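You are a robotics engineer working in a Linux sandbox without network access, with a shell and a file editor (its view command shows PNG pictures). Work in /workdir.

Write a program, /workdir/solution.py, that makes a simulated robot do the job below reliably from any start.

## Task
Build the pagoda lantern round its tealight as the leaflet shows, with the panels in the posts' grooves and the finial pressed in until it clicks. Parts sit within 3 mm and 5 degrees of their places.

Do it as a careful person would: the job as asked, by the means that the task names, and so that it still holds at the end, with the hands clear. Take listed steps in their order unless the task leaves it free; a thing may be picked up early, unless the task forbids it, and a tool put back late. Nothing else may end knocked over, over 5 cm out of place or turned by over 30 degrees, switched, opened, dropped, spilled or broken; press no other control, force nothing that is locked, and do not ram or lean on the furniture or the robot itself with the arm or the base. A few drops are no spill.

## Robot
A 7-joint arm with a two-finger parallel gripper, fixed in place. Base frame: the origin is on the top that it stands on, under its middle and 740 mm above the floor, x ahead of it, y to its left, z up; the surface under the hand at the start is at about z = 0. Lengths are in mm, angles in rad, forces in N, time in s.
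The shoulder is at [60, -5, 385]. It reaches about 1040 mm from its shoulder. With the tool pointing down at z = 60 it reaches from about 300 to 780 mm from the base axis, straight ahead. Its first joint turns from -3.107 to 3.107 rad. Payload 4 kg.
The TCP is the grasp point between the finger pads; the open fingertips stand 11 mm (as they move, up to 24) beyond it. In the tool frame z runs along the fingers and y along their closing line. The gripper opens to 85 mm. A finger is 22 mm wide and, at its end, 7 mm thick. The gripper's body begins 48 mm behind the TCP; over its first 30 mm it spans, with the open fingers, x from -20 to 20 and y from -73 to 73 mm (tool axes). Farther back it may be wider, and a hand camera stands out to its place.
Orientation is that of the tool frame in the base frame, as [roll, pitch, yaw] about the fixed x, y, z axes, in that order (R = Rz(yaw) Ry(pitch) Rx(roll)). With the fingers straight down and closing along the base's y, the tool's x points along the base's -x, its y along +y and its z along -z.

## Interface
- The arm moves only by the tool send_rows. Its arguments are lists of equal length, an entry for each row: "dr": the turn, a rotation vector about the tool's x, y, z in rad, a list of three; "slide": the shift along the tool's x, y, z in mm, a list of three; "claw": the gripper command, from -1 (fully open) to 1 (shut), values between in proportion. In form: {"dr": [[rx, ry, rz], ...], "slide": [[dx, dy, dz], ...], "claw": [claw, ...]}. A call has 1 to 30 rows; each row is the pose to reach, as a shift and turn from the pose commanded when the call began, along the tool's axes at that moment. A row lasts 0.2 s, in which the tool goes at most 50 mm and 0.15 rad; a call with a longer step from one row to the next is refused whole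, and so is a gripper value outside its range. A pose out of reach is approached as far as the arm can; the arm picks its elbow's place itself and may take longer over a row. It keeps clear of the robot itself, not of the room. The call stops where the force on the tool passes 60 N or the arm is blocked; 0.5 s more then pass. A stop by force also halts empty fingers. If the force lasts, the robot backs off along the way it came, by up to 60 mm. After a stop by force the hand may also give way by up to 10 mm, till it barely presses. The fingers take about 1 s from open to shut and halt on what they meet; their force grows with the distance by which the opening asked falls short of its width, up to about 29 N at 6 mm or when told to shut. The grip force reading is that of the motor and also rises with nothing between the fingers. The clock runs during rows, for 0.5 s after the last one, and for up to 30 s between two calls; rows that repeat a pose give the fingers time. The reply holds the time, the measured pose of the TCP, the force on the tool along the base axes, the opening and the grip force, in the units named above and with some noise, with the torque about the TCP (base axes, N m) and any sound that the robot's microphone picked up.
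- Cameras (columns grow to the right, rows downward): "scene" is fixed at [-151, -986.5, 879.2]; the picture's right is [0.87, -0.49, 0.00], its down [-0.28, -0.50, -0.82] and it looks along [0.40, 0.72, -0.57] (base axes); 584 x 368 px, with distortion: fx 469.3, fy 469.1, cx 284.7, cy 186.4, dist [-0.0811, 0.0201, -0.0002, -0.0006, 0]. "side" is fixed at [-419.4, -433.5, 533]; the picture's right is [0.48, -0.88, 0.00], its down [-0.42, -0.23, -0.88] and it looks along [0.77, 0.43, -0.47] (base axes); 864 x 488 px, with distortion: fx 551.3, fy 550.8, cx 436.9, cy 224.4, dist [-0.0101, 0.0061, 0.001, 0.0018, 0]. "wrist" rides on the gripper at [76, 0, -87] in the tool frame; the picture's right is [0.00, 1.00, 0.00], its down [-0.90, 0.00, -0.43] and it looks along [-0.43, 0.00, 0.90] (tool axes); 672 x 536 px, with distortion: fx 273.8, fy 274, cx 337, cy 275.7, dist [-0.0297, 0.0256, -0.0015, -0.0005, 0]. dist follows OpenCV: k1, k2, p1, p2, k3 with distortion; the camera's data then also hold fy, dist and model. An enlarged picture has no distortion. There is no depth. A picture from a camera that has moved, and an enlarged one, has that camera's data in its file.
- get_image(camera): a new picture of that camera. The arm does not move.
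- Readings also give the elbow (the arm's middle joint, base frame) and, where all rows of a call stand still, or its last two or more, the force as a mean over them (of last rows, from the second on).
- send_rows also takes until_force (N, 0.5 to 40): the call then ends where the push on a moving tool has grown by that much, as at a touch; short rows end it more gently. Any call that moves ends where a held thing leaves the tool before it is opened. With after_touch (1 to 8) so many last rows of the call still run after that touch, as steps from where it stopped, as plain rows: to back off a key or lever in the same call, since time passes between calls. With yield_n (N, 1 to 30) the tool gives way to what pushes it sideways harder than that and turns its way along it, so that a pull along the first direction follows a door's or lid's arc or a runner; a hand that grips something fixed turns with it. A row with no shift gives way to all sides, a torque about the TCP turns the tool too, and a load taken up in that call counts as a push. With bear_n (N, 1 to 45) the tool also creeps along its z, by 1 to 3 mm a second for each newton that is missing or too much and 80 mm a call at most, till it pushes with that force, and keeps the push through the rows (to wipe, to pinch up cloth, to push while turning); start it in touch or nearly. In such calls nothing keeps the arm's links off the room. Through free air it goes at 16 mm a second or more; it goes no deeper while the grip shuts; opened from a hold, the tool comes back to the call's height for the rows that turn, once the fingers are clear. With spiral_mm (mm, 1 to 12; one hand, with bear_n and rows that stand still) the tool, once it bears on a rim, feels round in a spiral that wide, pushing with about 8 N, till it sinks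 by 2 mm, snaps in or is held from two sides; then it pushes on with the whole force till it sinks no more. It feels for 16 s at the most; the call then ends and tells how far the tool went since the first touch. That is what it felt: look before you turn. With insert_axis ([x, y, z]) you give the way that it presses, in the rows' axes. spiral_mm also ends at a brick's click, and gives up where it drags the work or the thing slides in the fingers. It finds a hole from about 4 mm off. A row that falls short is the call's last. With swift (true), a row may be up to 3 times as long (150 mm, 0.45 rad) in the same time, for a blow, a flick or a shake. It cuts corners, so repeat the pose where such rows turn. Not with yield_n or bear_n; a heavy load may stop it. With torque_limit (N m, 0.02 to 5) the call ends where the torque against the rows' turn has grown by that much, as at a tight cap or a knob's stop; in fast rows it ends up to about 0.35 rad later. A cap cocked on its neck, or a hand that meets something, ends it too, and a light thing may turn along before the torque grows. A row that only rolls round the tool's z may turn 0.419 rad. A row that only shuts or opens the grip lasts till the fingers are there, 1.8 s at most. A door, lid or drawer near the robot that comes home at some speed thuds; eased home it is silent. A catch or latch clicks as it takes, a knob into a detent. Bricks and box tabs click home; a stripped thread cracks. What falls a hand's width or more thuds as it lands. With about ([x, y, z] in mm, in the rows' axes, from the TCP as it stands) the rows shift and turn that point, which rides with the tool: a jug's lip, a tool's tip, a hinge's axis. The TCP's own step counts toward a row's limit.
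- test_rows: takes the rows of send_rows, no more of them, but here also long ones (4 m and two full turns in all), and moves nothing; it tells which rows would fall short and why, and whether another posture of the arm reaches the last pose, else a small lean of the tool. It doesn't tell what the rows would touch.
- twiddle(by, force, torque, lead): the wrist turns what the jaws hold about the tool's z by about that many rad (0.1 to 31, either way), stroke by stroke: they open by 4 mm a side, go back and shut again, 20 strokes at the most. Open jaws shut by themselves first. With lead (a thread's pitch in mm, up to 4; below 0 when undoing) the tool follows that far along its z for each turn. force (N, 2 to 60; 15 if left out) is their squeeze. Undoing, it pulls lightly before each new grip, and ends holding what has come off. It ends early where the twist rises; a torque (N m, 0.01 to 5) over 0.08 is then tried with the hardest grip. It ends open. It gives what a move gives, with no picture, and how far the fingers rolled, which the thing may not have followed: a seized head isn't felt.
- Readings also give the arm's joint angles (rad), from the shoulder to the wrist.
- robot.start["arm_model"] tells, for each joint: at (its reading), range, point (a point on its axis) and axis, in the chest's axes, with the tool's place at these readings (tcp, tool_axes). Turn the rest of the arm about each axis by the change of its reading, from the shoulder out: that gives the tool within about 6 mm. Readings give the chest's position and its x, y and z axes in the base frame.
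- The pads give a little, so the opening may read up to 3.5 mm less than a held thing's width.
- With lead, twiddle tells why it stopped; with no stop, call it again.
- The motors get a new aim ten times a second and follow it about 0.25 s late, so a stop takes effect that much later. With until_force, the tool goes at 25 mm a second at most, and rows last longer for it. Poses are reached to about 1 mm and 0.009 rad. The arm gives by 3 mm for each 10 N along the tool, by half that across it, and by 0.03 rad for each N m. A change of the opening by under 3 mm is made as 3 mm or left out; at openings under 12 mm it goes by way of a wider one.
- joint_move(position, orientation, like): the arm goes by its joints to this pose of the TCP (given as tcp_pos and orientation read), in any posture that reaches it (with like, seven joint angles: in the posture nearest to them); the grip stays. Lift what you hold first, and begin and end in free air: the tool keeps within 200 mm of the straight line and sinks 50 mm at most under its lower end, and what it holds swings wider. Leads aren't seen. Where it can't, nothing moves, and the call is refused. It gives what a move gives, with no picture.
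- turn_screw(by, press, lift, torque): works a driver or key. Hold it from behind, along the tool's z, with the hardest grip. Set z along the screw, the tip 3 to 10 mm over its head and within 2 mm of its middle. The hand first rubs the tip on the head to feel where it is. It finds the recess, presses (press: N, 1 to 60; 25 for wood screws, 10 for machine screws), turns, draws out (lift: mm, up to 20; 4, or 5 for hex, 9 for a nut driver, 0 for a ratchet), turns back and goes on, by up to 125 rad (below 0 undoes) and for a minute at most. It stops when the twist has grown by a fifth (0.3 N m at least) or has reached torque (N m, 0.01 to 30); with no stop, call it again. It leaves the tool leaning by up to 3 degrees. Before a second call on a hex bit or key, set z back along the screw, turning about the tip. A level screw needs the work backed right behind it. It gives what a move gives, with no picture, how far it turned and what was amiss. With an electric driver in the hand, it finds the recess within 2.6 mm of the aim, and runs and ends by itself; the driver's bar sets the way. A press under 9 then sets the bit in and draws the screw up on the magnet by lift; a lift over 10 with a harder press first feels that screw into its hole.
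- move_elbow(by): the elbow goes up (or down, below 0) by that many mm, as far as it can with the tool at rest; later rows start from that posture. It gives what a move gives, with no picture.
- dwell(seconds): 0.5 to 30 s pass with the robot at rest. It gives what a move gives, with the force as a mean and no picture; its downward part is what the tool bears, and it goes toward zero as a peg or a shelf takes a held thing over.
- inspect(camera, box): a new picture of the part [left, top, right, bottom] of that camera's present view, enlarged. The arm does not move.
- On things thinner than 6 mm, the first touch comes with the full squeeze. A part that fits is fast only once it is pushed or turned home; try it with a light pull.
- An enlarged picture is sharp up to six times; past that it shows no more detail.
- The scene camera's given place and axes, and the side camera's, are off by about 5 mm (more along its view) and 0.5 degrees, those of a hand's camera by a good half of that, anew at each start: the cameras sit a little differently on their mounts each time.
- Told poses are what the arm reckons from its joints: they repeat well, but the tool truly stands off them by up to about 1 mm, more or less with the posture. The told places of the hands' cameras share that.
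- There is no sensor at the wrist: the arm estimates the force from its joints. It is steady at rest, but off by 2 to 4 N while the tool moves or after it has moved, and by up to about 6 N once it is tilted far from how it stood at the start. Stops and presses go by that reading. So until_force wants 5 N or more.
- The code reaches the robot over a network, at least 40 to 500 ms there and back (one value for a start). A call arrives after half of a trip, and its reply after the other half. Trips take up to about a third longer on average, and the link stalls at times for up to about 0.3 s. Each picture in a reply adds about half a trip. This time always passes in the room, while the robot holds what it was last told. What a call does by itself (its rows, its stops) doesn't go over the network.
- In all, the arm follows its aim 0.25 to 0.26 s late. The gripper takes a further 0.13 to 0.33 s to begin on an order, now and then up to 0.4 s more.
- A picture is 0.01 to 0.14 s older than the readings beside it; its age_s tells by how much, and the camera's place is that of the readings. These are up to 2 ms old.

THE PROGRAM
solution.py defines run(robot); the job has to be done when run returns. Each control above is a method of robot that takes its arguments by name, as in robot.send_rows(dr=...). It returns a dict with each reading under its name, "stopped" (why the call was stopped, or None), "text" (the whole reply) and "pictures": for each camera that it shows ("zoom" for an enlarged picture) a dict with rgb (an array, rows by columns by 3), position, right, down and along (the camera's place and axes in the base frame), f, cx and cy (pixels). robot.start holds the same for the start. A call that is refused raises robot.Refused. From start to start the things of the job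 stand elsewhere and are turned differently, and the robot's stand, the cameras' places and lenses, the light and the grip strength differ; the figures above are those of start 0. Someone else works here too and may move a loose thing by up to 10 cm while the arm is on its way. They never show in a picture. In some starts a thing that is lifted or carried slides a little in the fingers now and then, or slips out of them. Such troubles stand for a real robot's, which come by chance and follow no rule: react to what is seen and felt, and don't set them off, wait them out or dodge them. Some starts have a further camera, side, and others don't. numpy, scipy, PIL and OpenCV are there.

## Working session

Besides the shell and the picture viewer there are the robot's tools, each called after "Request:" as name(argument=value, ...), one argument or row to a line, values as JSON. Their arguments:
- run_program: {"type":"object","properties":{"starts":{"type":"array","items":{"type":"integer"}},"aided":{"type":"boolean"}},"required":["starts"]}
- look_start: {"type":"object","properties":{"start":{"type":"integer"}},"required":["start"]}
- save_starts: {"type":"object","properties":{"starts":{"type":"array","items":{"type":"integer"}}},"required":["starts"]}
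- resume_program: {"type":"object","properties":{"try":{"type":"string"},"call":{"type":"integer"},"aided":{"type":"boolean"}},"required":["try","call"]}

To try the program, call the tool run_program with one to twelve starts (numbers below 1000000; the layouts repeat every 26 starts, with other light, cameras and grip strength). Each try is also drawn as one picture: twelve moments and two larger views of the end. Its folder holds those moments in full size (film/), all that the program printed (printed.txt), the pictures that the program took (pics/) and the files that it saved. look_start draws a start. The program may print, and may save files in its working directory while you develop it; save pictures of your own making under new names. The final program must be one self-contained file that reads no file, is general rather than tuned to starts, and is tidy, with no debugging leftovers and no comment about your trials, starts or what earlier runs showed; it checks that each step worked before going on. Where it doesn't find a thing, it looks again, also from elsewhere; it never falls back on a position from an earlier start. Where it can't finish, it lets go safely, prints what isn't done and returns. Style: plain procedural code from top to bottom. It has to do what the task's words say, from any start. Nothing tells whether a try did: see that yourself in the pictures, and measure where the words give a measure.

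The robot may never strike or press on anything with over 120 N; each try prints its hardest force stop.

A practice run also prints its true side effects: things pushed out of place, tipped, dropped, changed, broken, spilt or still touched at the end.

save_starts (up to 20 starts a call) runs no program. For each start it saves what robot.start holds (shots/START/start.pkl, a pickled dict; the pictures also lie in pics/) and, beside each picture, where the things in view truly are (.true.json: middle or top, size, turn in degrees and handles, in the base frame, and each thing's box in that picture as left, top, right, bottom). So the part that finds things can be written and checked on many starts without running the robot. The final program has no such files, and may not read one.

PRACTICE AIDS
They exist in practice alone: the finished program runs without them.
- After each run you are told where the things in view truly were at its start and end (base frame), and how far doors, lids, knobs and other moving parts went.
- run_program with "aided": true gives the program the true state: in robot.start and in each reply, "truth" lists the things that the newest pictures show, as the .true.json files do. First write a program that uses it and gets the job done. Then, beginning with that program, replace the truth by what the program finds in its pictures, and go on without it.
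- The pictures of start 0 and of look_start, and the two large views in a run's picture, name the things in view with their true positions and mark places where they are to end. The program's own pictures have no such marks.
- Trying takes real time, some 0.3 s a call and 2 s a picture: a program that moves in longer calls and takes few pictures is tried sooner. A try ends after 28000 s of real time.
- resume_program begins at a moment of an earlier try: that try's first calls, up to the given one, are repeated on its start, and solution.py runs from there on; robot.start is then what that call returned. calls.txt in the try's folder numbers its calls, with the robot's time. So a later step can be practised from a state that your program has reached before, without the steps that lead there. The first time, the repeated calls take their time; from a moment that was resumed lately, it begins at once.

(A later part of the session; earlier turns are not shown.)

```bash
cd /workdir; cat dev/src/70_handle.py
```

```text
# ---------------------------------------------------------------- taking parts
# A pinch: the point on the part between the pads, how far toward the part's foot the fingertips
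# may go from there, the part's width, the openings asked before and for the grip, the turn of the
# closing line from the part's y, how far short of its seat the part is let go, and the skew that it
# can keep between the pads. The tealight is a thin cup that the full squeeze would dent.

Pinch = namedtuple('Pinch', 'point room width opening grip turn short play', defaults=(0, 0, 0, 0))
PINCH = {'tealight': Pinch(13 * Z, 5.5, 38, 48, 34.5), 'post': Pinch(103 * Z, 30, 16, 26),
         'panel': Pinch(86 * Z, 30, 3, 13), 'large roof': Pinch(49 * Z, 7.5, 54, 64),
         'upper storey': Pinch(38 * Z, 20, 42, 52), 'small roof': Pinch(40 * Z, 7, 24, 34),
         'finial': Pinch(FINIAL_BALL * Z, 10, 21.6, 44, short=3)}
SKEW_PINCH = {'upper storey': Pinch(38 * Z, 20, 58, 68), 'finial': PINCH['finial']._replace(play=16)}
FALLEN_PINCH = {'post': [Pinch(z * Z, 30, 16, 26) for z in (110, 86, 70)],
                'panel': [Pinch(z * Z, 30, PANEL_WIDTH, 85, turn=90, short=129 - z) for z in (84, 66)]}
LEANS = (0, *(s * lean for lean in (8, *range(16, 71, 6)) for s in (1, -1)))
PAD_POINTS = np.array([(0, inward) for inward in np.arange(11, 4, -0.5)] + [(s * across, 4.5) for across in range(1, 9) for s in (1, -1)])
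Way = namedtuple('Way', 'cost thing pose pinch pick goal')


def backed(hands, distance):
    return hands @ pose(z=-distance)


def overreach(hand, down, room):
    """By how much the fingertips pass the room in that direction, for each of the pad points."""
    x, _, z = down @ hand[:3, :3]
    return np.maximum(11 * abs(x) - PAD_POINTS[:, 0] * x + PAD_POINTS[:, 1] * z - room, 0)


def grasps(name, T, pinch, skews=(0,)):
    """The poses of the hand at which it could pinch a part at T, the part's poses in the hand, and
    how unhandy each is. A part that is pinched at a skew is taken to turn toward the pads."""
    point = apply(T, pinch.point)
    height = point[2] - RACK_TOP * (outline(name, T)[:, 2].min() > RACK_TOP - 6)
    axes = np.array([(T @ variant @ pose(yaw=pinch.turn))[:3, 1] for variant in variants(name)])
    axes = axes[np.abs(axes[:, 2]) < np.clip(np.abs(axes[:, 2]).min() + 0.2, 0.45 * (MODELS[name]['turns'] > 0), 0.72)]
    hands, grips, costs = [], [], []
    for skew, axis, lean in product(skews, axes, LEANS):
        roll = -np.degrees(np.arcsin(axis[2]))
        hand = pose(*point, heading(axis) + 90 + skew, 0, 180 + roll) @ pose(pitch=-lean)
        table = overreach(hand, -Z, height - min(1.5, height - 2) - abs(axis[2]) * (pinch.width / 2 + 10))
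        foot = overreach(hand, -T[:3, 2], pinch.room)
        best = np.argmin(10 * table + foot)
        across, inward = PAD_POINTS[best]
        hands.append(raised(hand, max(table[best], foot[best] * (tilt(T) < 30))) @ pose(-across, 0, inward - fingertip(pinch.width)))
        grips.append(inv(hands[-1]) @ pose(*point, skew - np.clip(skew, -pinch.play, pinch.play)) @ pose(*-point) @ T)
        costs.append(0.3 * abs(lean) + 0.5 * abs(skew) + 0.5 * abs(roll))
    return np.array(hands).reshape(-1, 4, 4), np.array(grips).reshape(-1, 4, 4), np.array(costs)


def trouble(hands, thing, pinch, rise):
    """How awkward it is to work on the thing at each of these poses and to leave; infinite where it can't be done."""
    cost = np.full(len(hands), np.inf)
    stages = [hands, backed(hands, 25), backed(hands, 50), pose(z=rise) @ hands]
    reach = np.min([slack(stage) for stage in stages], axis=0)
    good, balls = (reach > 0) & (hands[:, 2, 2] < 0), hand_balls(pinch.opening)
    if good.any():
        tips = np.vstack([balls[:FINGER_BALLS], hand_balls(pinch.width)[:FINGER_BALLS]])
        fingers = np.min([clearance(stage[good], tips, (thing,)) for stage in stages], axis=0)
        body = np.min([clearance(stage[good], balls[FINGER_BALLS:], (thing,)) for stage in stages], axis=0)
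        spin = np.degrees(np.abs(posture(hands[good])[0][:, 6]))
        cost[good] = np.where((fingers > 0.3) & (body > 2), 0.4 * np.maximum(30 - reach[good], 0) + 0.02 * spin
                              + np.maximum(16 - body, 0) + np.maximum(6 - fingers, 0), np.inf)
    return cost


def place_trouble(goals, grips, thing, pinch, rise):
    """The same for putting the thing down, by grip and goal. A view along a long part shows it poorly."""
    hands = (pose(z=pinch.short) @ np.array(goals)[None] @ inv(grips)[:, None])
    cost, level = np.full(hands.shape[:2], np.inf), np.abs(hands[..., 2, 1]) < 0.2
    hands = hands[level]
    if len(hands):
        slant = np.degrees(np.arccos(np.clip(-hands[:, 2, 2], -1, 1)))
        end_on = (thing['name'] in ('post', 'panel')) & (hands[:, 2, 0] > 0.5)
        cost[level] = trouble(hands, thing, pinch, rise) + 0.3 * slant + 0.3 * np.maximum(slant - 60, 0) + 12 * end_on
    return cost


def holds_on(thing, skewed=False):
    """The ways to take a thing where it is: its pose, a pinch, and the hand's poses, grips and costs."""
    name, poses = thing['name'], [thing['pose']]
    pinches = [(PINCH[name], (0,))]
    if name in LENGTH and tilt(thing['pose']) > 45:
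        poses.append(end_for_end(name, thing['pose']))
    if tilt(thing['pose']) > 15:
        pinches += [(pinch, (0,)) for pinch in FALLEN_PINCH.get(name, ())]
    if skewed and name in SKEW_PINCH:
        pinches.append((SKEW_PINCH[name], (11, -11, 22, -22, 33, -33, 45, -45)))
    holds = []
    for T, (pinch, skews) in product(poses, pinches):
        picks, grips, cost = grasps(name, T, pinch, skews)
        if len(picks):
            cost += trouble(picks, thing, pinch, 30 if in_rack(thing) else 8) + 8 * (pinch is not PINCH[name])
            for failed in thing.get('failed', ()):
                cost += 25 * (norm((picks[:, :3, :3] - failed[:3, :3]).reshape(-1, 9)) < 0.45)
            good = cost < np.inf
            holds += [(T, pinch, picks[good], grips[good], cost[good])] * bool(good.any())
    return holds


def accessible(hand, balls, thing):
    """Whether a route leads to that pose from high over the table."""
    high = from_polar(np.array([(np.clip(polar(hand)[0], -50, 50), 420, 400, 0, 0, 0)]))[0]
    return route(high, hand, balls, (thing,)) is not None


def plan(thing, holds, goals, rise):
    """The best way to bring a thing to one of the goals, or None. An awkward one is checked for a route."""
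    ways = []
    for T, pinch, picks, grips, cost in holds:
        cost = cost[:, None] + place_trouble(goals, grips, thing, pinch, rise)
        for pick, goal in zip(*np.unravel_index(np.argsort(cost, axis=None)[:8], cost.shape)):
            over = raised(goals[goal], rise) @ inv(grips[pick])
            balls = np.vstack([hand_balls(pinch.width), part_balls(thing['name'], grips[pick])])
            if cost[pick, goal] < 30 or (cost[pick, goal] < np.inf and accessible(over, balls, thing)):
                ways.append(Way(cost[pick, goal], thing, T, pinch, picks[pick], goal))
                log('plan', thing['name'], 'cost', cost[pick, goal], 'pick', polar(picks[pick]).round(), 'place', polar(over).round())
                break
    return min(ways, key=lambda way: way.cost, default=None)


def squared(name, pinch, grip):
    """The pose in the hand that a part has taken as the pads shut on it, unless it has jammed askew."""
    point = apply(grip, pinch.point)
    axis = max(((grip @ variant @ pose(yaw=pinch.turn))[:3, 1] for variant in variants(name)), key=lambda a: a[1])
    jammed = name == 'upper storey' and S['gap'] > PINCH[name].width + 2
    turn = turn_between(axis, Y) * (not jammed)
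    turn *= max(1 - np.radians(pinch.play) / (norm(turn) + 1e-9), 0)
    return pose(point[0], 0, point[2]) @ twist(np.r_[0, 0, 0, turn]) @ pose(*-point) @ grip


def pinching(name, pinch):
    return max(PINCH[name].width - 4, 1.2) < S['gap'] < pinch.width + 2 and S['reply']['grasp_force'] > 2.5


def holding():
    """Whether the part is still between the fingers. One that is not is let out of the reckoning."""
    thing = S['held']
    if thing is not None and not pinching(thing['name'], S['pinch']):
        print(f"The {thing['name']} has slipped out of the fingers.")
        log('LOST', thing['name'], desc(S['hand']), 'true', true_of(thing))
        thing['pose'], S['held'] = S['hand'] @ S['grip'], None
    return S['held'] is not None


def lift():
    """Draw the held part up till it is clear of what it stood in, or as far as the stand allows."""
    thing, start = S['held'], S['aim']
    up = (start @ S['grip'])[:3, 2] if 3 < tilt(start @ S['grip']) < 40 else Z
    rises = np.r_[4:25:4, 30:120:8]
    hands, balls = np.array([shifted(start, rise * up) for rise in rises]), load_balls()[0]
    under = (stand_distance(apply(start, balls[:, :3]) + rises[:, None, None] * up) - balls[:, 3]).min(axis=1) < 5
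    free = (clearance(hands, part_balls(thing['name'], S['grip']), (thing,)) > 7) & (rises >= 16)
    follow(hands[:min(free.argmax() + 1 if free.any() else 7, max(under.argmax(), 1) if under.any() else len(hands))])


def take(way):
    """Pinch a thing and lift it. Gives 'held', 'moved' if it is not where it was, 'lost' if it slips out, or 'failed'."""
    _, thing, T, pinch, pick, _ = way
    name, offset, thing['pose'] = thing['name'], inv(T) @ pick, T
    top = outline(name, T)[:, 2].max()
    lowest = apply(pick, [(x, 0, fingertip(pinch.opening)) for x in (-11, 11)])[:, 2].min()
    back = min((top + 10 - lowest) / -pick[2, 2], 50)
    thing.setdefault('failed', []).append(pick)
    set_gap(pinch.opening)
    if not travel(backed(pick, back)):
        log('NO ROUTE to pick', polar(S['hand']).round())
        return 'failed'
    pic = snap(outline(name, T, 8))
    T, share = measure(thing, pic, 2, 3)
    log('take', name, desc(T), 'moved', untwist(inv(thing['pose']) @ T)[:3], share, 'true', true_of(thing))
    if share < 0.7:
        turned, better = measure(thing, pic, 4, 6, (-30, -15, 15, 30))
        log('TURNED', desc(turned), better)
        if better > max(share + 0.08, 0.6):
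            thing['pose'], thing['failed'] = turned, []
            return 'failed'
    if share < 0.45:
        print(f'The {name} is not seen where it was.')
        return 'moved'
    thing['pose'] = T
    pick = T @ offset
    go(backed(pick, back))
    stopped = follow(np.concatenate([line(S['aim'], backed(pick, 5), 5), line(backed(pick, 5), pick, 1.7)]), until_force=8)
    if norm(S['hand'][:3, 3] - pick[:3, 3]) < (2 if stopped else 4):
        set_gap(pinch.grip)
        log('gap', S['gap'], S['reply']['grasp_force'], untwist(inv(pick) @ S['hand'])[:3])
        if pinching(name, pinch):
            S.update(held=thing, pinch=pinch, grip=squared(name, pinch, inv(S['hand']) @ T))
            thing['failed'] = []
            lift()
            return 'held' if holding() else 'lost'
    log('TAKE FAILED', stopped, untwist(inv(pick) @ S['hand'])[:3])
    set_gap(pinch.opening)
    go(backed(pick, back), 10)
    return 'failed'


# ---------------------------------------------------------------- putting parts in place

DITHER = [(0, 0), (0, 0), (0, 0), (1, 0), (-1, 0), (0, 0.8), (0, -0.8), (2, 0), (-2, 0), (3, 0), (-3, 0), (0, 1.6), (0, -1.6)]
OUTCOME = {True: 'placed', False: 'failed', None: 'lost'}


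def see_held(pic, felt=False):
    """Measure how the held part sits in the fingers: it may have slid down, and the finial's ball may turn
    any way. If the height of the foot was felt, only a much better match overrules that.
    Gives the share of the part seen and whether it has slid."""
    thing = S['held']
    name, expected = thing['name'], S['hand'] @ S['grip']
    pads, foot = (pose(*apply(expected, point), heading(S['hand'][:3, 1]) - 90) for point in (S['pinch'].point, 0 * Z))
    squeezed = S['hand'] @ np.diag([1, min(S['gap'] / PINCH[name].width, 1), 1, 1]) @ S['grip']
    tries = [(slide, pads, (0.5, 0.3, 2, 0.3, 0.8, 0.4), -0.02 * (slide < 0)) for slide in (0, -5, -10, -15)]
    tries += [(0, pads, (3, 0.5, 6, 0.5, 7, 1), -0.1)] + [(0, pads, (1, 0.5, 1.5, 7, 7, 7), -0.1)] * (name == 'finial')
    tries += [(0, foot, (2, 0.3, 0.5, 0.3, 2, 0.4), 0.2), (0, foot, (3, 0.5, 0.6, 0.5, 7, 1), 0.1)] * felt
    fits = [fit([pic], name, raised(squeezed, slide), raised(frame, slide), spread, in_the_way(thing)) for slide, frame, spread, _ in tries]
    best = np.argmax([found[1] + favour for found, (*_, favour) in zip(fits, tries)])
    T, share, frame = fits[best][0] @ inv(squeezed) @ expected, fits[best][1], tries[best][1]
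    d = untwist(inv(frame) @ T @ inv(expected) @ frame)
    log('held', name, d[:3], np.degrees(d[3:]), share, np.array([found[1] for found in fits]))
    if share > 0.45:
        S['grip'], thing['pose'] = inv(S['hand']) @ T, T
    return share, bool(share > 0.45 and frame is pads and abs(d[2]) > 2)


def move_lantern(base, T):
    """Take it that this part of the lantern stands at T, and the rest of the lantern with it."""
    change = T @ inv(base['pose'])
    for thing in S['things']:
        if thing.get('built'):
            thing['pose'] = change @ thing['pose']


def see_base(pic, base):
    """Measure the part of the lantern that takes the next one. False if it is not where it was."""
    T, share = measure(base, pic, 1.5, 1.0)
    log('base', base['name'], desc(T), untwist(inv(base['pose']) @ T)[:3], share)
    if share > 0.45:
        move_lantern(base, T)
    return share > 0.45


def find_lantern():
    """Look for the lantern from above, as it may have been moved."""
    top = (built('large roof') or built('plinth'))[0]
    standing = [thing for thing in S['things'] if thing.get('built')]
    for spin in (0, 80, -80):
        if look_down_on(middle(top), 330, spin):
            pic = snap()
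            everything, S['things'] = S['things'], [thing for thing in S['things'] if not thing.get('built')]
            poses = [T for _, T in guesses([pic], top['name'], 3, middle(top), 160, top['pose'][2, 3])]
            S['things'] = everything
            for T in [top['pose']] + poses:
                T = min((T @ variant for variant in variants(top['name'])), key=lambda V: norm(untwist(inv(top['pose']) @ V)[3:]))
                T, share = measure(dict(name=top['name'], pose=T), snap(outline(top['name'], T, 14)), 4, 6, (0,), standing)
                log('lantern', desc(T), share)
                if share > 0.55:
                    move_lantern(top, T)
                    return True
    return False


def see_posts(pic):
    for post in built('post'):
        T, share, _ = fit([pic], 'post', post['pose'], post['pose'] @ pose(z=16), (0.3, 0.3, 0.15, 0.5, 0.5, 1.5), in_the_way(post))
        log('  post top', apply(inv(built('plinth')[0]['pose']) @ T, POST_LENGTH * Z), share)
        if share > 0.6:
            post['pose'] = T


def entry_pose(name, seat):
    """Where a part must be as it enters. The posts' heads lead the panels and the large roof."""
    if name not in ('panel', 'large roof'):
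        return seat
    heads = np.array([apply(inv(seat) @ post['pose'], POST_LENGTH * Z)[:2] for post in built('post')])
    if name == 'panel':
        heads = heads[np.abs(heads[:, 1]) < 20]
    due = np.sign(heads) * SOCKET_AT * (1, name != 'panel')
    yaw = (due[:, 0] * heads[:, 1] - due[:, 1] * heads[:, 0]).sum() / (due ** 2).sum()
    return seat @ pose(*heads.mean(axis=0), 0, np.degrees(yaw))


def lower(entry, seat, depth):
    """Line the held part up over its place and lower it till it touches. Gives the height of its
    foot over the seat."""
    out = inv(S['grip'])
    above = max((S['aim'] @ S['grip'])[2, 3] - entry[2, 3] - depth, 12)
    go(raised(entry, depth + above) @ out, 15)
    follow([raised(entry, depth + height) @ out for height in np.r_[above - 4:10:-4, 9, 7, 5.5, 4.5]], until_force=7)
    e = untwist(inv(entry) @ S['hand'] @ S['grip'])  # dev
    log('  lined up', e[:2], np.degrees(e[3:]))
    heights = np.r_[np.arange(depth + 3.5, depth - 3, -0.8), np.arange(depth - 3, 3, -4.8), np.arange(min(3, depth - 3), -4, -1)]
    way = untwist(inv(entry) @ seat)
    hands = np.array([raised(entry @ twist(way * np.clip(1 - h / depth, 0, 1)), h) @ out for h in heights if h > S['pinch'].short - 7])
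    for force in (6, 12):
        stopped = follow(hands[min((hands[:, 2, 3] > S['aim'][2, 3]).sum(), len(hands) - 1):], until_force=force)
        e = untwist(inv(seat) @ S['hand'] @ S['grip'])
        log('  lowered', e[:3], np.degrees(e[3:]), bool(stopped), S['reply']['wrist_force'])
        if not (stopped and 2 < e[2] < depth - 3 and holding()):
            break
    return e[2]


def let_go():
    """Open the fingers and draw them back till they are clear of the part."""
    thing, opening = S['held'], S['pinch'].opening
    thing['pose'], S['held'] = S['hand'] @ S['grip'], None
    points = apply(S['grip'], box_edges(hull(thing['name']), 5))
    between = points[np.abs(points[:, 0]) < 16, 2]
    set_gap(opening)
    go(backed(S['aim'], max(36, fingertip(0) + 4 - between.min(initial=0))), 6)


def seated(thing, seat, least):
    """Look whether a part sits in its place: True, False, or None if less than that share of it is seen there."""
    name = thing['name']
    for again in (False, True):
        if again and not look_down_on(apply(seat, PINCH[name].point), 220):
            break
        pic, frame = snap(outline(name, seat, 8)), seat @ pose(*PINCH[name].point / 2)
        T, share, _ = fit([pic], name, seat, frame, (0.8, 0.8, 1, 0.8, 0.8, 1), in_the_way(thing))
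        if share < 0.85:
            other = fit([pic], name, seat, frame, (3, 3, 5, 6, 6, 4), in_the_way(thing))
            T, share = other[:2] if other[1] > share + 0.15 else (T, share)
        off = inv(seat) @ T
        log('placed', name, desc(off), share, 'true', true_of(dict(thing, pose=T)))
        if share > least:
            thing['pose'] = T
            return bool(norm(off[:2, 3]) < 2.8 and off[2, 3] < (7 if name == 'finial' else 2.8)
                        and tilt(off) < {'post': 4.5, 'finial': 12}.get(name, 2.5))
    return None


def put(base, local, depth, view):
    """Put the held part on its base at that pose in the base's frame; it goes in by depth. Where its
    height in the fingers is in doubt, its foot is first set on the rim to feel that; a roof's is seen well.
    Gives 'placed', 'lost' or 'failed'."""
    thing = S['held']
    name, doubt, felt = thing['name'], False, False
    for dither in DITHER:
        over = raised(base['pose'] @ local, depth + view[2]) @ inv(S['grip'])
        away, outward = np.cross(over[:3, 1], Z), base['pose'][:3, :2] @ local[:2, 3] / SOCKET_AT
        aside = view[0] * away + view[1] * outward
        there = any(travel(shifted(over, part * aside)) for part in (1, 0.5, 0) if holding())
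        if not holding():
            return 'lost'
        if not there:
            log('NO ROUTE to place', polar(S['hand']).round())
            return 'failed'
        thing['pose'] = S['hand'] @ S['grip']
        pic = snap(np.vstack([outline(name, thing['pose'], 3), outline(base['name'], base['pose'], 3)]))
        share, slid = see_held(pic, felt)
        if slid:
            print(f'The {name} has slid in the fingers.')
        felt = felt and not slid
        doubt = (doubt or slid or share < 0.45) and not ('roof' in name and share > 0.65)
        base_hidden = S['pinch'].width == PANEL_WIDTH
        if not base_hidden and not see_base(pic, base):
            before = base['pose']
            if not find_lantern():
                return 'failed' if holding() else 'lost'
            if norm(before[:3, 3] - base['pose'][:3, 3]) > 3 or not travel(over):
                continue
        if name in ('panel', 'large roof'):
            see_posts(pic)
        feeling = doubt and not felt
        seat, on_rim = base['pose'] @ local, 5 * feeling * over[:3, 1]
        entry = shifted(entry_pose(name, seat), dither[0] * away + dither[1] * over[:3, 1])
        S['clicked'] = False
        height = lower(shifted(entry, on_rim), shifted(seat, on_rim), depth)
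        if not holding():
            return OUTCOME[seated(thing, seat, 0.68)]
        if not feeling and height < (depth - 2.5 if felt else max(depth - 10, 2.5 + S['pinch'].short)):
            let_go()
            return OUTCOME[seated(thing, seat, 0.5)]
        log('MISSED', name, height, 'feeling' * feeling)
        doubt, felt = True, bool(feeling or height > depth - 2.5)
        if felt:
            S['grip'] = inv(S['hand']) @ raised(S['hand'] @ S['grip'], depth - height)
        go(raised(S['aim'], view[2] + (0 if felt else depth - height)), 3)
    return 'failed'


def press_home(finial):
    """Press the finial's tip down with a shut fingertip till it clicks."""
    set_gap(0)
    for _ in range(3):
        if S['clicked']:
            break
        tip = apply(finial['pose'], 48 * Z)
        bearing = heading(tip - SHOULDER)
        hands = [hand_pose(tip, bearing + spin, lean) @ pose(0, 3.5, -fingertip(0))
                 for lean in (0, 8, -8, 16, -16) for spin in (0, 45, -45, 90, -90, 135, -135)]
        if not first_clear([raised(T, 22) for T in hands], 8):
            return False
        over = inv(finial['pose']) @ raised(S['aim'], -22)
        T, share, _ = fit([snap(outline('finial', finial['pose'], 12))], 'finial', finial['pose'], finial['pose'],
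                          (0.8, 0.8, 1, 1.5, 1.5, 0.01), in_the_way(finial))
        log('finial', desc(T), share)
        touch = shifted(finial['pose'] @ over, (apply(T, 48 * Z) - tip) * (share > 0.5))
        go(raised(touch, 6), 5)
        go(raised(touch, -8), 1, until_force=6)
        log('touch', S['hand'][:3, 3] - touch[:3, 3], S['reply']['wrist_force'])
        start = S['aim']
        for depth in np.arange(3, 18, 2.0):
            if S['reply']['wrist_force'][2] > (25 if S['clicked'] else 48) or go(raised(start, -depth), 1):
                break
            log('press', depth, S['hand'][:3, 3] - touch[:3, 3], S['reply']['wrist_force'], S['clicked'])
        go(raised(touch, 22), 4)
    return S['clicked']
```

```bash
cd /workdir; cat dev/src/80_run.py dev/src/89_log.py
```

```text
# ---------------------------------------------------------------- the job
# A step: the part, the part below that shows its place best, its poses in that one's frame, how deep it
# goes in, and how far back, outward and up from its way in it is held so that the hand's camera sees both.

POSTS = [pose(yaw=90 * k) @ pose(SOCKET_AT, SOCKET_AT, SOCKET_FLOOR) for k in range(4)]
PANELS = [pose(yaw=90 * k) @ pose(0, SOCKET_AT, PLINTH_TOP) for k in range(4)]
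POST_TOP = SOCKET_FLOOR + POST_LENGTH
STEPS = ([('tealight', 'plinth', [pose(z=RECESS_FLOOR)], PLINTH_TOP - RECESS_FLOOR, (0, 0, 22))]
         + [('post', 'plinth', POSTS, PLINTH_TOP - SOCKET_FLOOR, (20, 0, 16))] * 4
         + [('panel', 'plinth', PANELS, POST_TOP - PLINTH_TOP, (15, 36, 30))] * 4
         + [('large roof', 'plinth', [pose(z=POST_TOP - 7)], 7, (70, 0, 25)),
            ('upper storey', 'large roof', [pose(z=45)], 9, (10, 0, 22)),
            ('small roof', 'large roof', [pose(z=88.5)], 7, (55, 0, 20)),
            ('finial', 'small roof', [pose(z=35)], 10, (0, 0, 16))])


def begin(robot):
    S.clear()
    S.update(robot=robot, claw=-1.0, held=None, clicked=False, things=[], racks=[], wide=[], margin=MARGIN, knocks=0,
             filled=np.ones(MAP_CELLS, bool), votes=np.zeros(MAP_CELLS[:2]), model=robot.start['arm_model'])
    S['filled'][box_distance(grid_points(CELL, 80), np.eye(4), STAND) < 50] = False
    note(dict(robot.start, **{'joint angles': S['model']['at']}))
    shots = robot.start['pictures']
    S['mount'] = S['told mount'] = inv(S['hand']) @ camera_pose(shots['wrist'])
    S['lens'] = picture(shots['wrist'], True)
    S['fixed'] = [picture(shots[name], False) for name in shots if name != 'wrist']
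    for pic in S['fixed']:
        pic['wood'] = wood_colour(pic)
    map_walls(S['fixed'])
    carve(S['fixed'])
    draw_in()
    S['wood'] = wood_colour(snap())


def find_kit():
    """Find the plinth, set the hand's camera right by it, and find the parts. False if there is no plinth."""
    pics = survey()
    find('plinth', 1, pics)
    for _ in range(4):
        plinth = loose('plinth')
        if plinth and calibrate(plinth[0]):
            plinth[0]['built'] = True
            break
        forget(plinth)
        find_again('plinth', plinth[0]['pose'][:3, 3] if plinth else None)
    else:
        return False
    for name, count in KIT.items():
        if name != 'plinth':
            find(name, count, pics)
    carve(chain(S['fixed'], map(slimmed, S['wide'])))
    make_room(built('plinth')[0])
    return True


def look_round(thing):
    """Map what stands near a thing, the wooden holder included."""
    if look_down_on(middle(thing), 300):
        pic = wide_picture()
        if not loose('holder'):
            find('holder', 1, [pic], middle(thing), 150)


def free_spots(thing):
    """Points on bare table with room for a thing, the nearest first, and those close by the lantern last."""
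    size = norm(np.ptp(outline(thing['name'], np.eye(4)), axis=0)[:2 if 'roof' in thing['name'] else 3]) / 2
    ground = grid_points(40).reshape(-1, 3)
    ground = ground[(np.abs(norm(ground - SHOULDER * (1, 1, 0)) - 440) < 140) & (ground[:, 0] > 100)]
    rings = [ground + (r * np.cos(a), r * np.sin(a), 18) for r in (0, size / 2 + 15, size + 30) for a in np.arange(8) * np.pi / 4]
    ground = ground[room_at(np.array(rings), np.zeros(len(ground)), (thing,)).min(axis=0) > 12]
    cramped = norm(ground - built('plinth')[0]['pose'][:3, 3]) < 170 + size
    return ground[np.argsort(norm(ground - middle(thing)) + 300 * cramped)]


def rests_at(spot, rests):
    """The poses in which a part lies on that spot in one of these ways."""
    return [pose(*spot, yaw) @ rest for rest in rests for yaw in range(0, 360, 30)]


def alike(name, poses):
    """Those poses and the ones that look the same."""
    poses = poses + [end_for_end(name, T) for T in poses if name in LENGTH]
    return [T @ variant for T in poses for variant in variants(name)]


def set_down(T):
    """Put the held part on the table at that pose. False if it has not come to rest there."""
    thing, out = S['held'], inv(S['grip'])
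    if travel(raised(T, 30) @ out) and holding():
        see_held(snap(outline(thing['name'], S['hand'] @ S['grip'], 8)))
        out = inv(S['grip'])
        follow([raised(T, h) @ out for h in np.r_[25:5:-5, 5:-8:-1]], until_force=6)
        height = (S['hand'] @ S['grip'])[2, 3] - T[2, 3]
        log('set down', height)
        if holding() and height < 10:
            let_go()
            thing['pose'] = T
            return True
        go(raised(S['aim'], 25), 5)
    return False


def shift(thing, goals, rise):
    """Move a thing that can't be brought to its goal as it lies to a spot from which it can.
    Gives 'shifted', 'stuck' if there is no way, or what went wrong."""
    name, holds, way = thing['name'], holds_on(thing, True), None
    forget([thing])
    for spot, rest in product(free_spots(thing)[:60:4] if holds else (), LIES[name]):
        there = [dict(name=name, pose=T) for T in rests_at(spot, [rest])]
        onward = sorted(filter(None, (plan(other, holds_on(other), goals, rise) for other in there)), key=lambda way: way.cost)
        onward = alike(name, [way.thing['pose'] for way in onward if way.cost < onward[0].cost + 25][:8])
        way = plan(thing, holds, onward, 30) if onward else None
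        if way:
            break
    S['things'].append(thing)
    outcome = take(way) if way else 'stuck'
    if outcome == 'held':
        outcome = 'shifted' if set_down(onward[way.goal]) else 'lost'
    return outcome


def put_back(thing):
    """Set the held part down on a free spot, as it rests best or else as it is held."""
    held = S['hand'] @ S['grip']
    points = outline(thing['name'], held)
    as_held = shifted(held, -np.r_[points.mean(axis=0)[:2], points[:, 2].min()])
    for rests, spot in product((LIES[thing['name']], [as_held]), free_spots(thing)[:40:4]):
        poses = alike(thing['name'], rests_at(spot, rests))
        cost = place_trouble(poses, S['grip'][None], thing, S['pinch'], 30)[0]
        if not holding() or (cost.min() < np.inf and set_down(poses[cost.argmin()])):
            break


def build(name, base_name, places, depth, view):
    """Take one part of a kind, a fallen one first, and put it in one of the places that are still empty."""
    base = built(base_name)[0]
    places = [local for local in places if all(norm((base['pose'] @ local - other['pose'])[:3, 3]) > 15 for other in built(name))]
    options = [local @ variant for local in places for variant in variants(name)]
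    thing, looked, outcomes, rise = None, False, [], depth + view[2]
    while len(outcomes) < 8 and outcomes.count('stuck') < 2 and (loose(name) or find_again(name, None)):
        if name in ('tealight', 'finial') and not looked:
            looked = True
            look_round(loose(name)[0])
        goals = [base['pose'] @ option for option in options]
        parts = [part for part in loose(name) if part is thing] or loose(name)
        ways = filter(None, (plan(part, holds_on(part), goals, rise) for part in parts))
        way = min(ways, key=lambda way: way.cost + 100 * in_rack(way.thing), default=None)
        if not way and not looked:
            looked = True
            look_round(parts[0])
            look_round(base)
            continue
        thing = way.thing if way else parts[0]
        outcome = take(way) if way else shift(thing, goals, rise)
        if outcome == 'held':
            outcome = put(base, options[way.goal], depth, view)
        if outcome == 'placed':
            thing['built'], S['margin'] = True, MARGIN
            return True
        S['margin'] = SLIM_MARGIN
        if holding():
            put_back(thing)
            if holding():
                return False
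            find_lantern()
            outcome = 'lost'
        outcomes.append(outcome)
        if outcome in ('lost', 'moved', 'stuck'):
            forget([thing] if outcome == 'lost' else loose(name))
            find_again(name, middle(thing))
    return False


def site_trouble(T):
    """How awkward the worst of the lantern's lower parts is to place with the plinth at T."""
    worst = 0
    for name, _, places, depth, view in STEPS[1], STEPS[5], STEPS[9]:
        _, grips, cost = grasps(name, np.eye(4), PINCH[name])
        cost = cost[:, None] + place_trouble([T @ local for local in places], grips, dict(name=name), PINCH[name], depth + view[2])
        worst = max(worst, cost.min(axis=0).max())
    return worst


def fingertip_poses(point, leans):
    """Poses of the shut hand that have its lowest corner level with the point and its tips round it."""
    bearing = heading(point - SHOULDER)
    return np.array([hand_pose(point + 11 * np.sin(np.radians(abs(lean))) * Z, bearing + spin, lean) @ pose(z=-fingertip(0))
                     for lean in leans for spin in (0, 30, -30, 60, -60, 90, -90, 120, -120, 150, -150)])


def way_to_room(plinth):
    """The shift that would give the plinth a much better site, or None."""
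    everything, S['things'] = S['things'], [thing for thing in S['things'] if thing is not plinth]
    rim = apply(plinth['pose'], [(x, y, 20) for x in (-68, 0, 68) for y in (-68, 0, 68)])
    now, best = site_trouble(plinth['pose']), None
    for distance in (40, 80, 120):
        moves = [pose(yaw=a)[:3, 0] * distance for a in range(0, 360, 20)] if now > 45 and not best else ()
        moves = [d for d in moves if room_at(np.vstack([rim + d / 2, rim + d]), np.zeros(18)).min() > 12]
        best = min(filter(lambda p: p[0] < min(now - 20, 80), ((site_trouble(shifted(plinth['pose'], d)), d) for d in moves)),
                   key=lambda p: p[0], default=best)
    S['things'] = everything
    log('site', now, best)


def make_room(plinth):
    """Where the robot's stand leaves no room to build, slide the plinth a little, by a fingertip in its recess."""
    for _ in range(2):
        way = way_to_room(plinth)
        if way is None:
            return
        goal, stroke = shifted(plinth['pose'], way), way * (1 + 10 / norm(way))
        hands = fingertip_poses(apply(plinth['pose'], (RECESS_FLOOR + 1.5) * Z), (0, 12, -12, 22, -22, 30, -30))
        cost = sum(trouble(pose(*end) @ hands, plinth, Pinch(Z, 0, 0, 0), 30) for end in (0 * stroke, stroke))
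        hand = hands[cost.argmin()]
        set_gap(0)
        if cost.min() < np.inf and travel(raised(hand, 25)):
            go(hand, 4, until_force=7)
            log('in recess', S['hand'][:3, 3] - hand[:3, 3], S['reply']['wrist_force'])
            if norm(S['hand'][:3, 3] - hand[:3, 3]) < 3:
                go(shifted(S['aim'], stroke), 4, until_force=28)
                log('slid', S['hand'][:3, 3] - hand[:3, 3], S['reply']['wrist_force'])
                plinth['pose'] = goal
            go(raised(S['aim'], 30), 6)
        set_gap(85)
        if find_lantern() and norm((plinth['pose'] - goal)[:3, 3]) < 15:
            return


def withdraw():
    """Lower whatever is still held till it rests and let it go; then take the hand up and away."""
    if holding():
        foot = outline(S['held']['name'], S['hand'] @ S['grip'])[:, 2].min()
        go(raised(S['aim'], -foot - 3), 4, until_force=6)
        let_go()
    bearing = polar(S['hand'])[0]
    first_clear(from_polar(np.array([(bearing * share, 400, 440, 0, 0, 0) for share in (1, 0.5, 0)])))


def finish(steps):
    """Carry out the steps in their order. Gives what is left undone."""
    for done, step in enumerate(steps):
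        checkpoint(len([t for t in S['things'] if t.get('built')]))  # dev
        if not build(*step):
            return 'not in place: ' + ', '.join(left[0] for left in steps[done:])
    checkpoint(len([t for t in S['things'] if t.get('built')]))  # dev
    return None if press_home(built('finial')[0]) else 'the finial was not heard to click'


def run(robot):
    robot = Counted(robot)  # dev
    begin(robot)
    try:
        undone = finish(STEPS) if find_kit() else 'the plinth was not found, so nothing is built'
    except (robot.Refused, ArithmeticError, LookupError, ValueError) as error:
        undone = f'the lantern is unfinished, as the work broke off with {error!r}'
    withdraw()
    report()  # dev
    print('Not done: ' + undone if undone else 'The lantern is built and the finial clicked.')


def desc(T):
    return np.r_[T[:3, 3], Rotation.from_matrix(T[:3, :3]).as_euler('xyz', degrees=True)].round(2)


def log(*a):
    import time
    np.set_printoptions(suppress=True, linewidth=200, precision=2)
    print('[%d %.0f %.0f]' % (getattr(S.get('robot'), 'calls', 0), S.get('reply', {}).get('clock', 0), time.process_time()),
          *[round(float(v), 2) if isinstance(v, (float, np.floating)) else v for v in a], file=open('log.txt', 'a'), flush=True)


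KNOWN = ('stopped', 'text', 'clock', 'tcp_pos', 'orientation', 'wrist_force', 'ft_torque', 'finger_gap', 'grasp_force', 'joint angles', 'elbow',
         "joints allow a turn about the tool's z of", 'chest position', 'chest axes', 'truth', 'pictures', 'taken', 'mean force', 'stops so far',
         'hardest press of base, trunk or arm so far')


def true_of(thing):
    key = thing['name'].split()[-1] if 'roof' not in thing['name'] else thing['name']
    found = [t for t in S.get('truth') or [] if key in t['name']]
    if not found:
        return None
    t = min(found, key=lambda t: norm(np.array(t['centre']) - middle(thing)))
    return t['centre'], t['yaw'], t['tilt'], t['foot_top_z']


class Counted:
    def __init__(self, robot, calls=0):
        self.robot, self.calls, self.start, self.Refused = robot, calls, robot.start, robot.Refused

    def __getattr__(self, name):
        def call(**k):
            r = getattr(self.robot, name)(**k)
            self.calls += 1
            if 'joint angles' in r:
                print(self.calls, name, np.round(r['tcp_pos']), np.round(r['joint angles'], 2), r['finger_gap'], r['grasp_force'], file=open('joints.txt', 'a'))
            if r.get('truth'):
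                S['truth'] = r['truth']
            extra = {key: v for key, v in r.items() if key not in KNOWN and not key.startswith('stopped in') and 'times; it' not in key}
            if (r.get('stopped') and 'as much as was asked' not in r['stopped']) or (extra and name != 'move_elbow'):
                log('REPLY', name, r.get('stopped'), extra)
            return r
        return call


def checkpoint(tag):
    import pickle
    slim = lambda p: {k: (v.astype(np.uint8) if k == 'rgb' else v) for k, v in p.items() if k in ('rgb', 'f', 'centre', 'told', 'hand', 'gap', 'wood')}
    state = {k: v for k, v in S.items() if k not in ('robot', 'distance', 'wide', 'fixed', 'lens', 'filled', 'reply', 'pinch')}
    state.update(filled=np.packbits(S['filled']), lens=slim(S['lens']), calls=S['robot'].calls, reply={k: v for k, v in S['reply'].items() if k != 'pictures'})
    import gzip
    pickle.dump(state, gzip.open('state_%s_%d.pkl.gz' % (tag, S['robot'].calls), 'wb', 1))


def restore(path):
    import pickle, gzip
    S.clear()
    S.update(pickle.load(gzip.open(path, 'rb')))
    S.setdefault('knocks', 0)
    if 'votes' not in S:
        S['votes'] = S['table'] * 5.0 - 2
    S['filled'] = np.unpackbits(S['filled'])[:np.prod(MAP_CELLS)].reshape(MAP_CELLS).astype(bool)
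    S['lens']['rgb'] = S['lens']['rgb'].astype(np.float32)
    S['wide'], S['fixed'] = [], []
    S.setdefault('clicked', False)
    S.setdefault('margin', MARGIN)
    carve([])


plain_fit = fit


def fit(pics, name, T, prior, spread, others=(), coarse=True):
    import pickle, sys
    found = plain_fit(pics, name, T, prior, spread, others, coarse)
    if 'robot' in S:
        frames = [sys._getframe(k).f_code.co_name for k in (1, 2, 3, 4)]
        record = dict(pic={k: pics[0][k] for k in ('f', 'centre', 'told', 'hand', 'gap')}, args=(name, T, prior, spread, others, coarse), found=found[:2],
                      frames=frames, mount=S['mount'], wood=S['wood'], calls=S['robot'].calls, true=true_of(dict(name=name, pose=found[0])))
        pickle.dump(record, open('fits.pkl', 'ab'))
    return found


def report():
    import resource
    log('END rss', resource.getrusage(resource.RUSAGE_SELF).ru_maxrss // 1000)


def keep_scene(name, pics, point):
    if 'robot' in S:
        S['scene'] = (name, [slimmed(p) for p in pics], point, S.get('truth'))
        checkpoint('scene')
        del S['scene']
```

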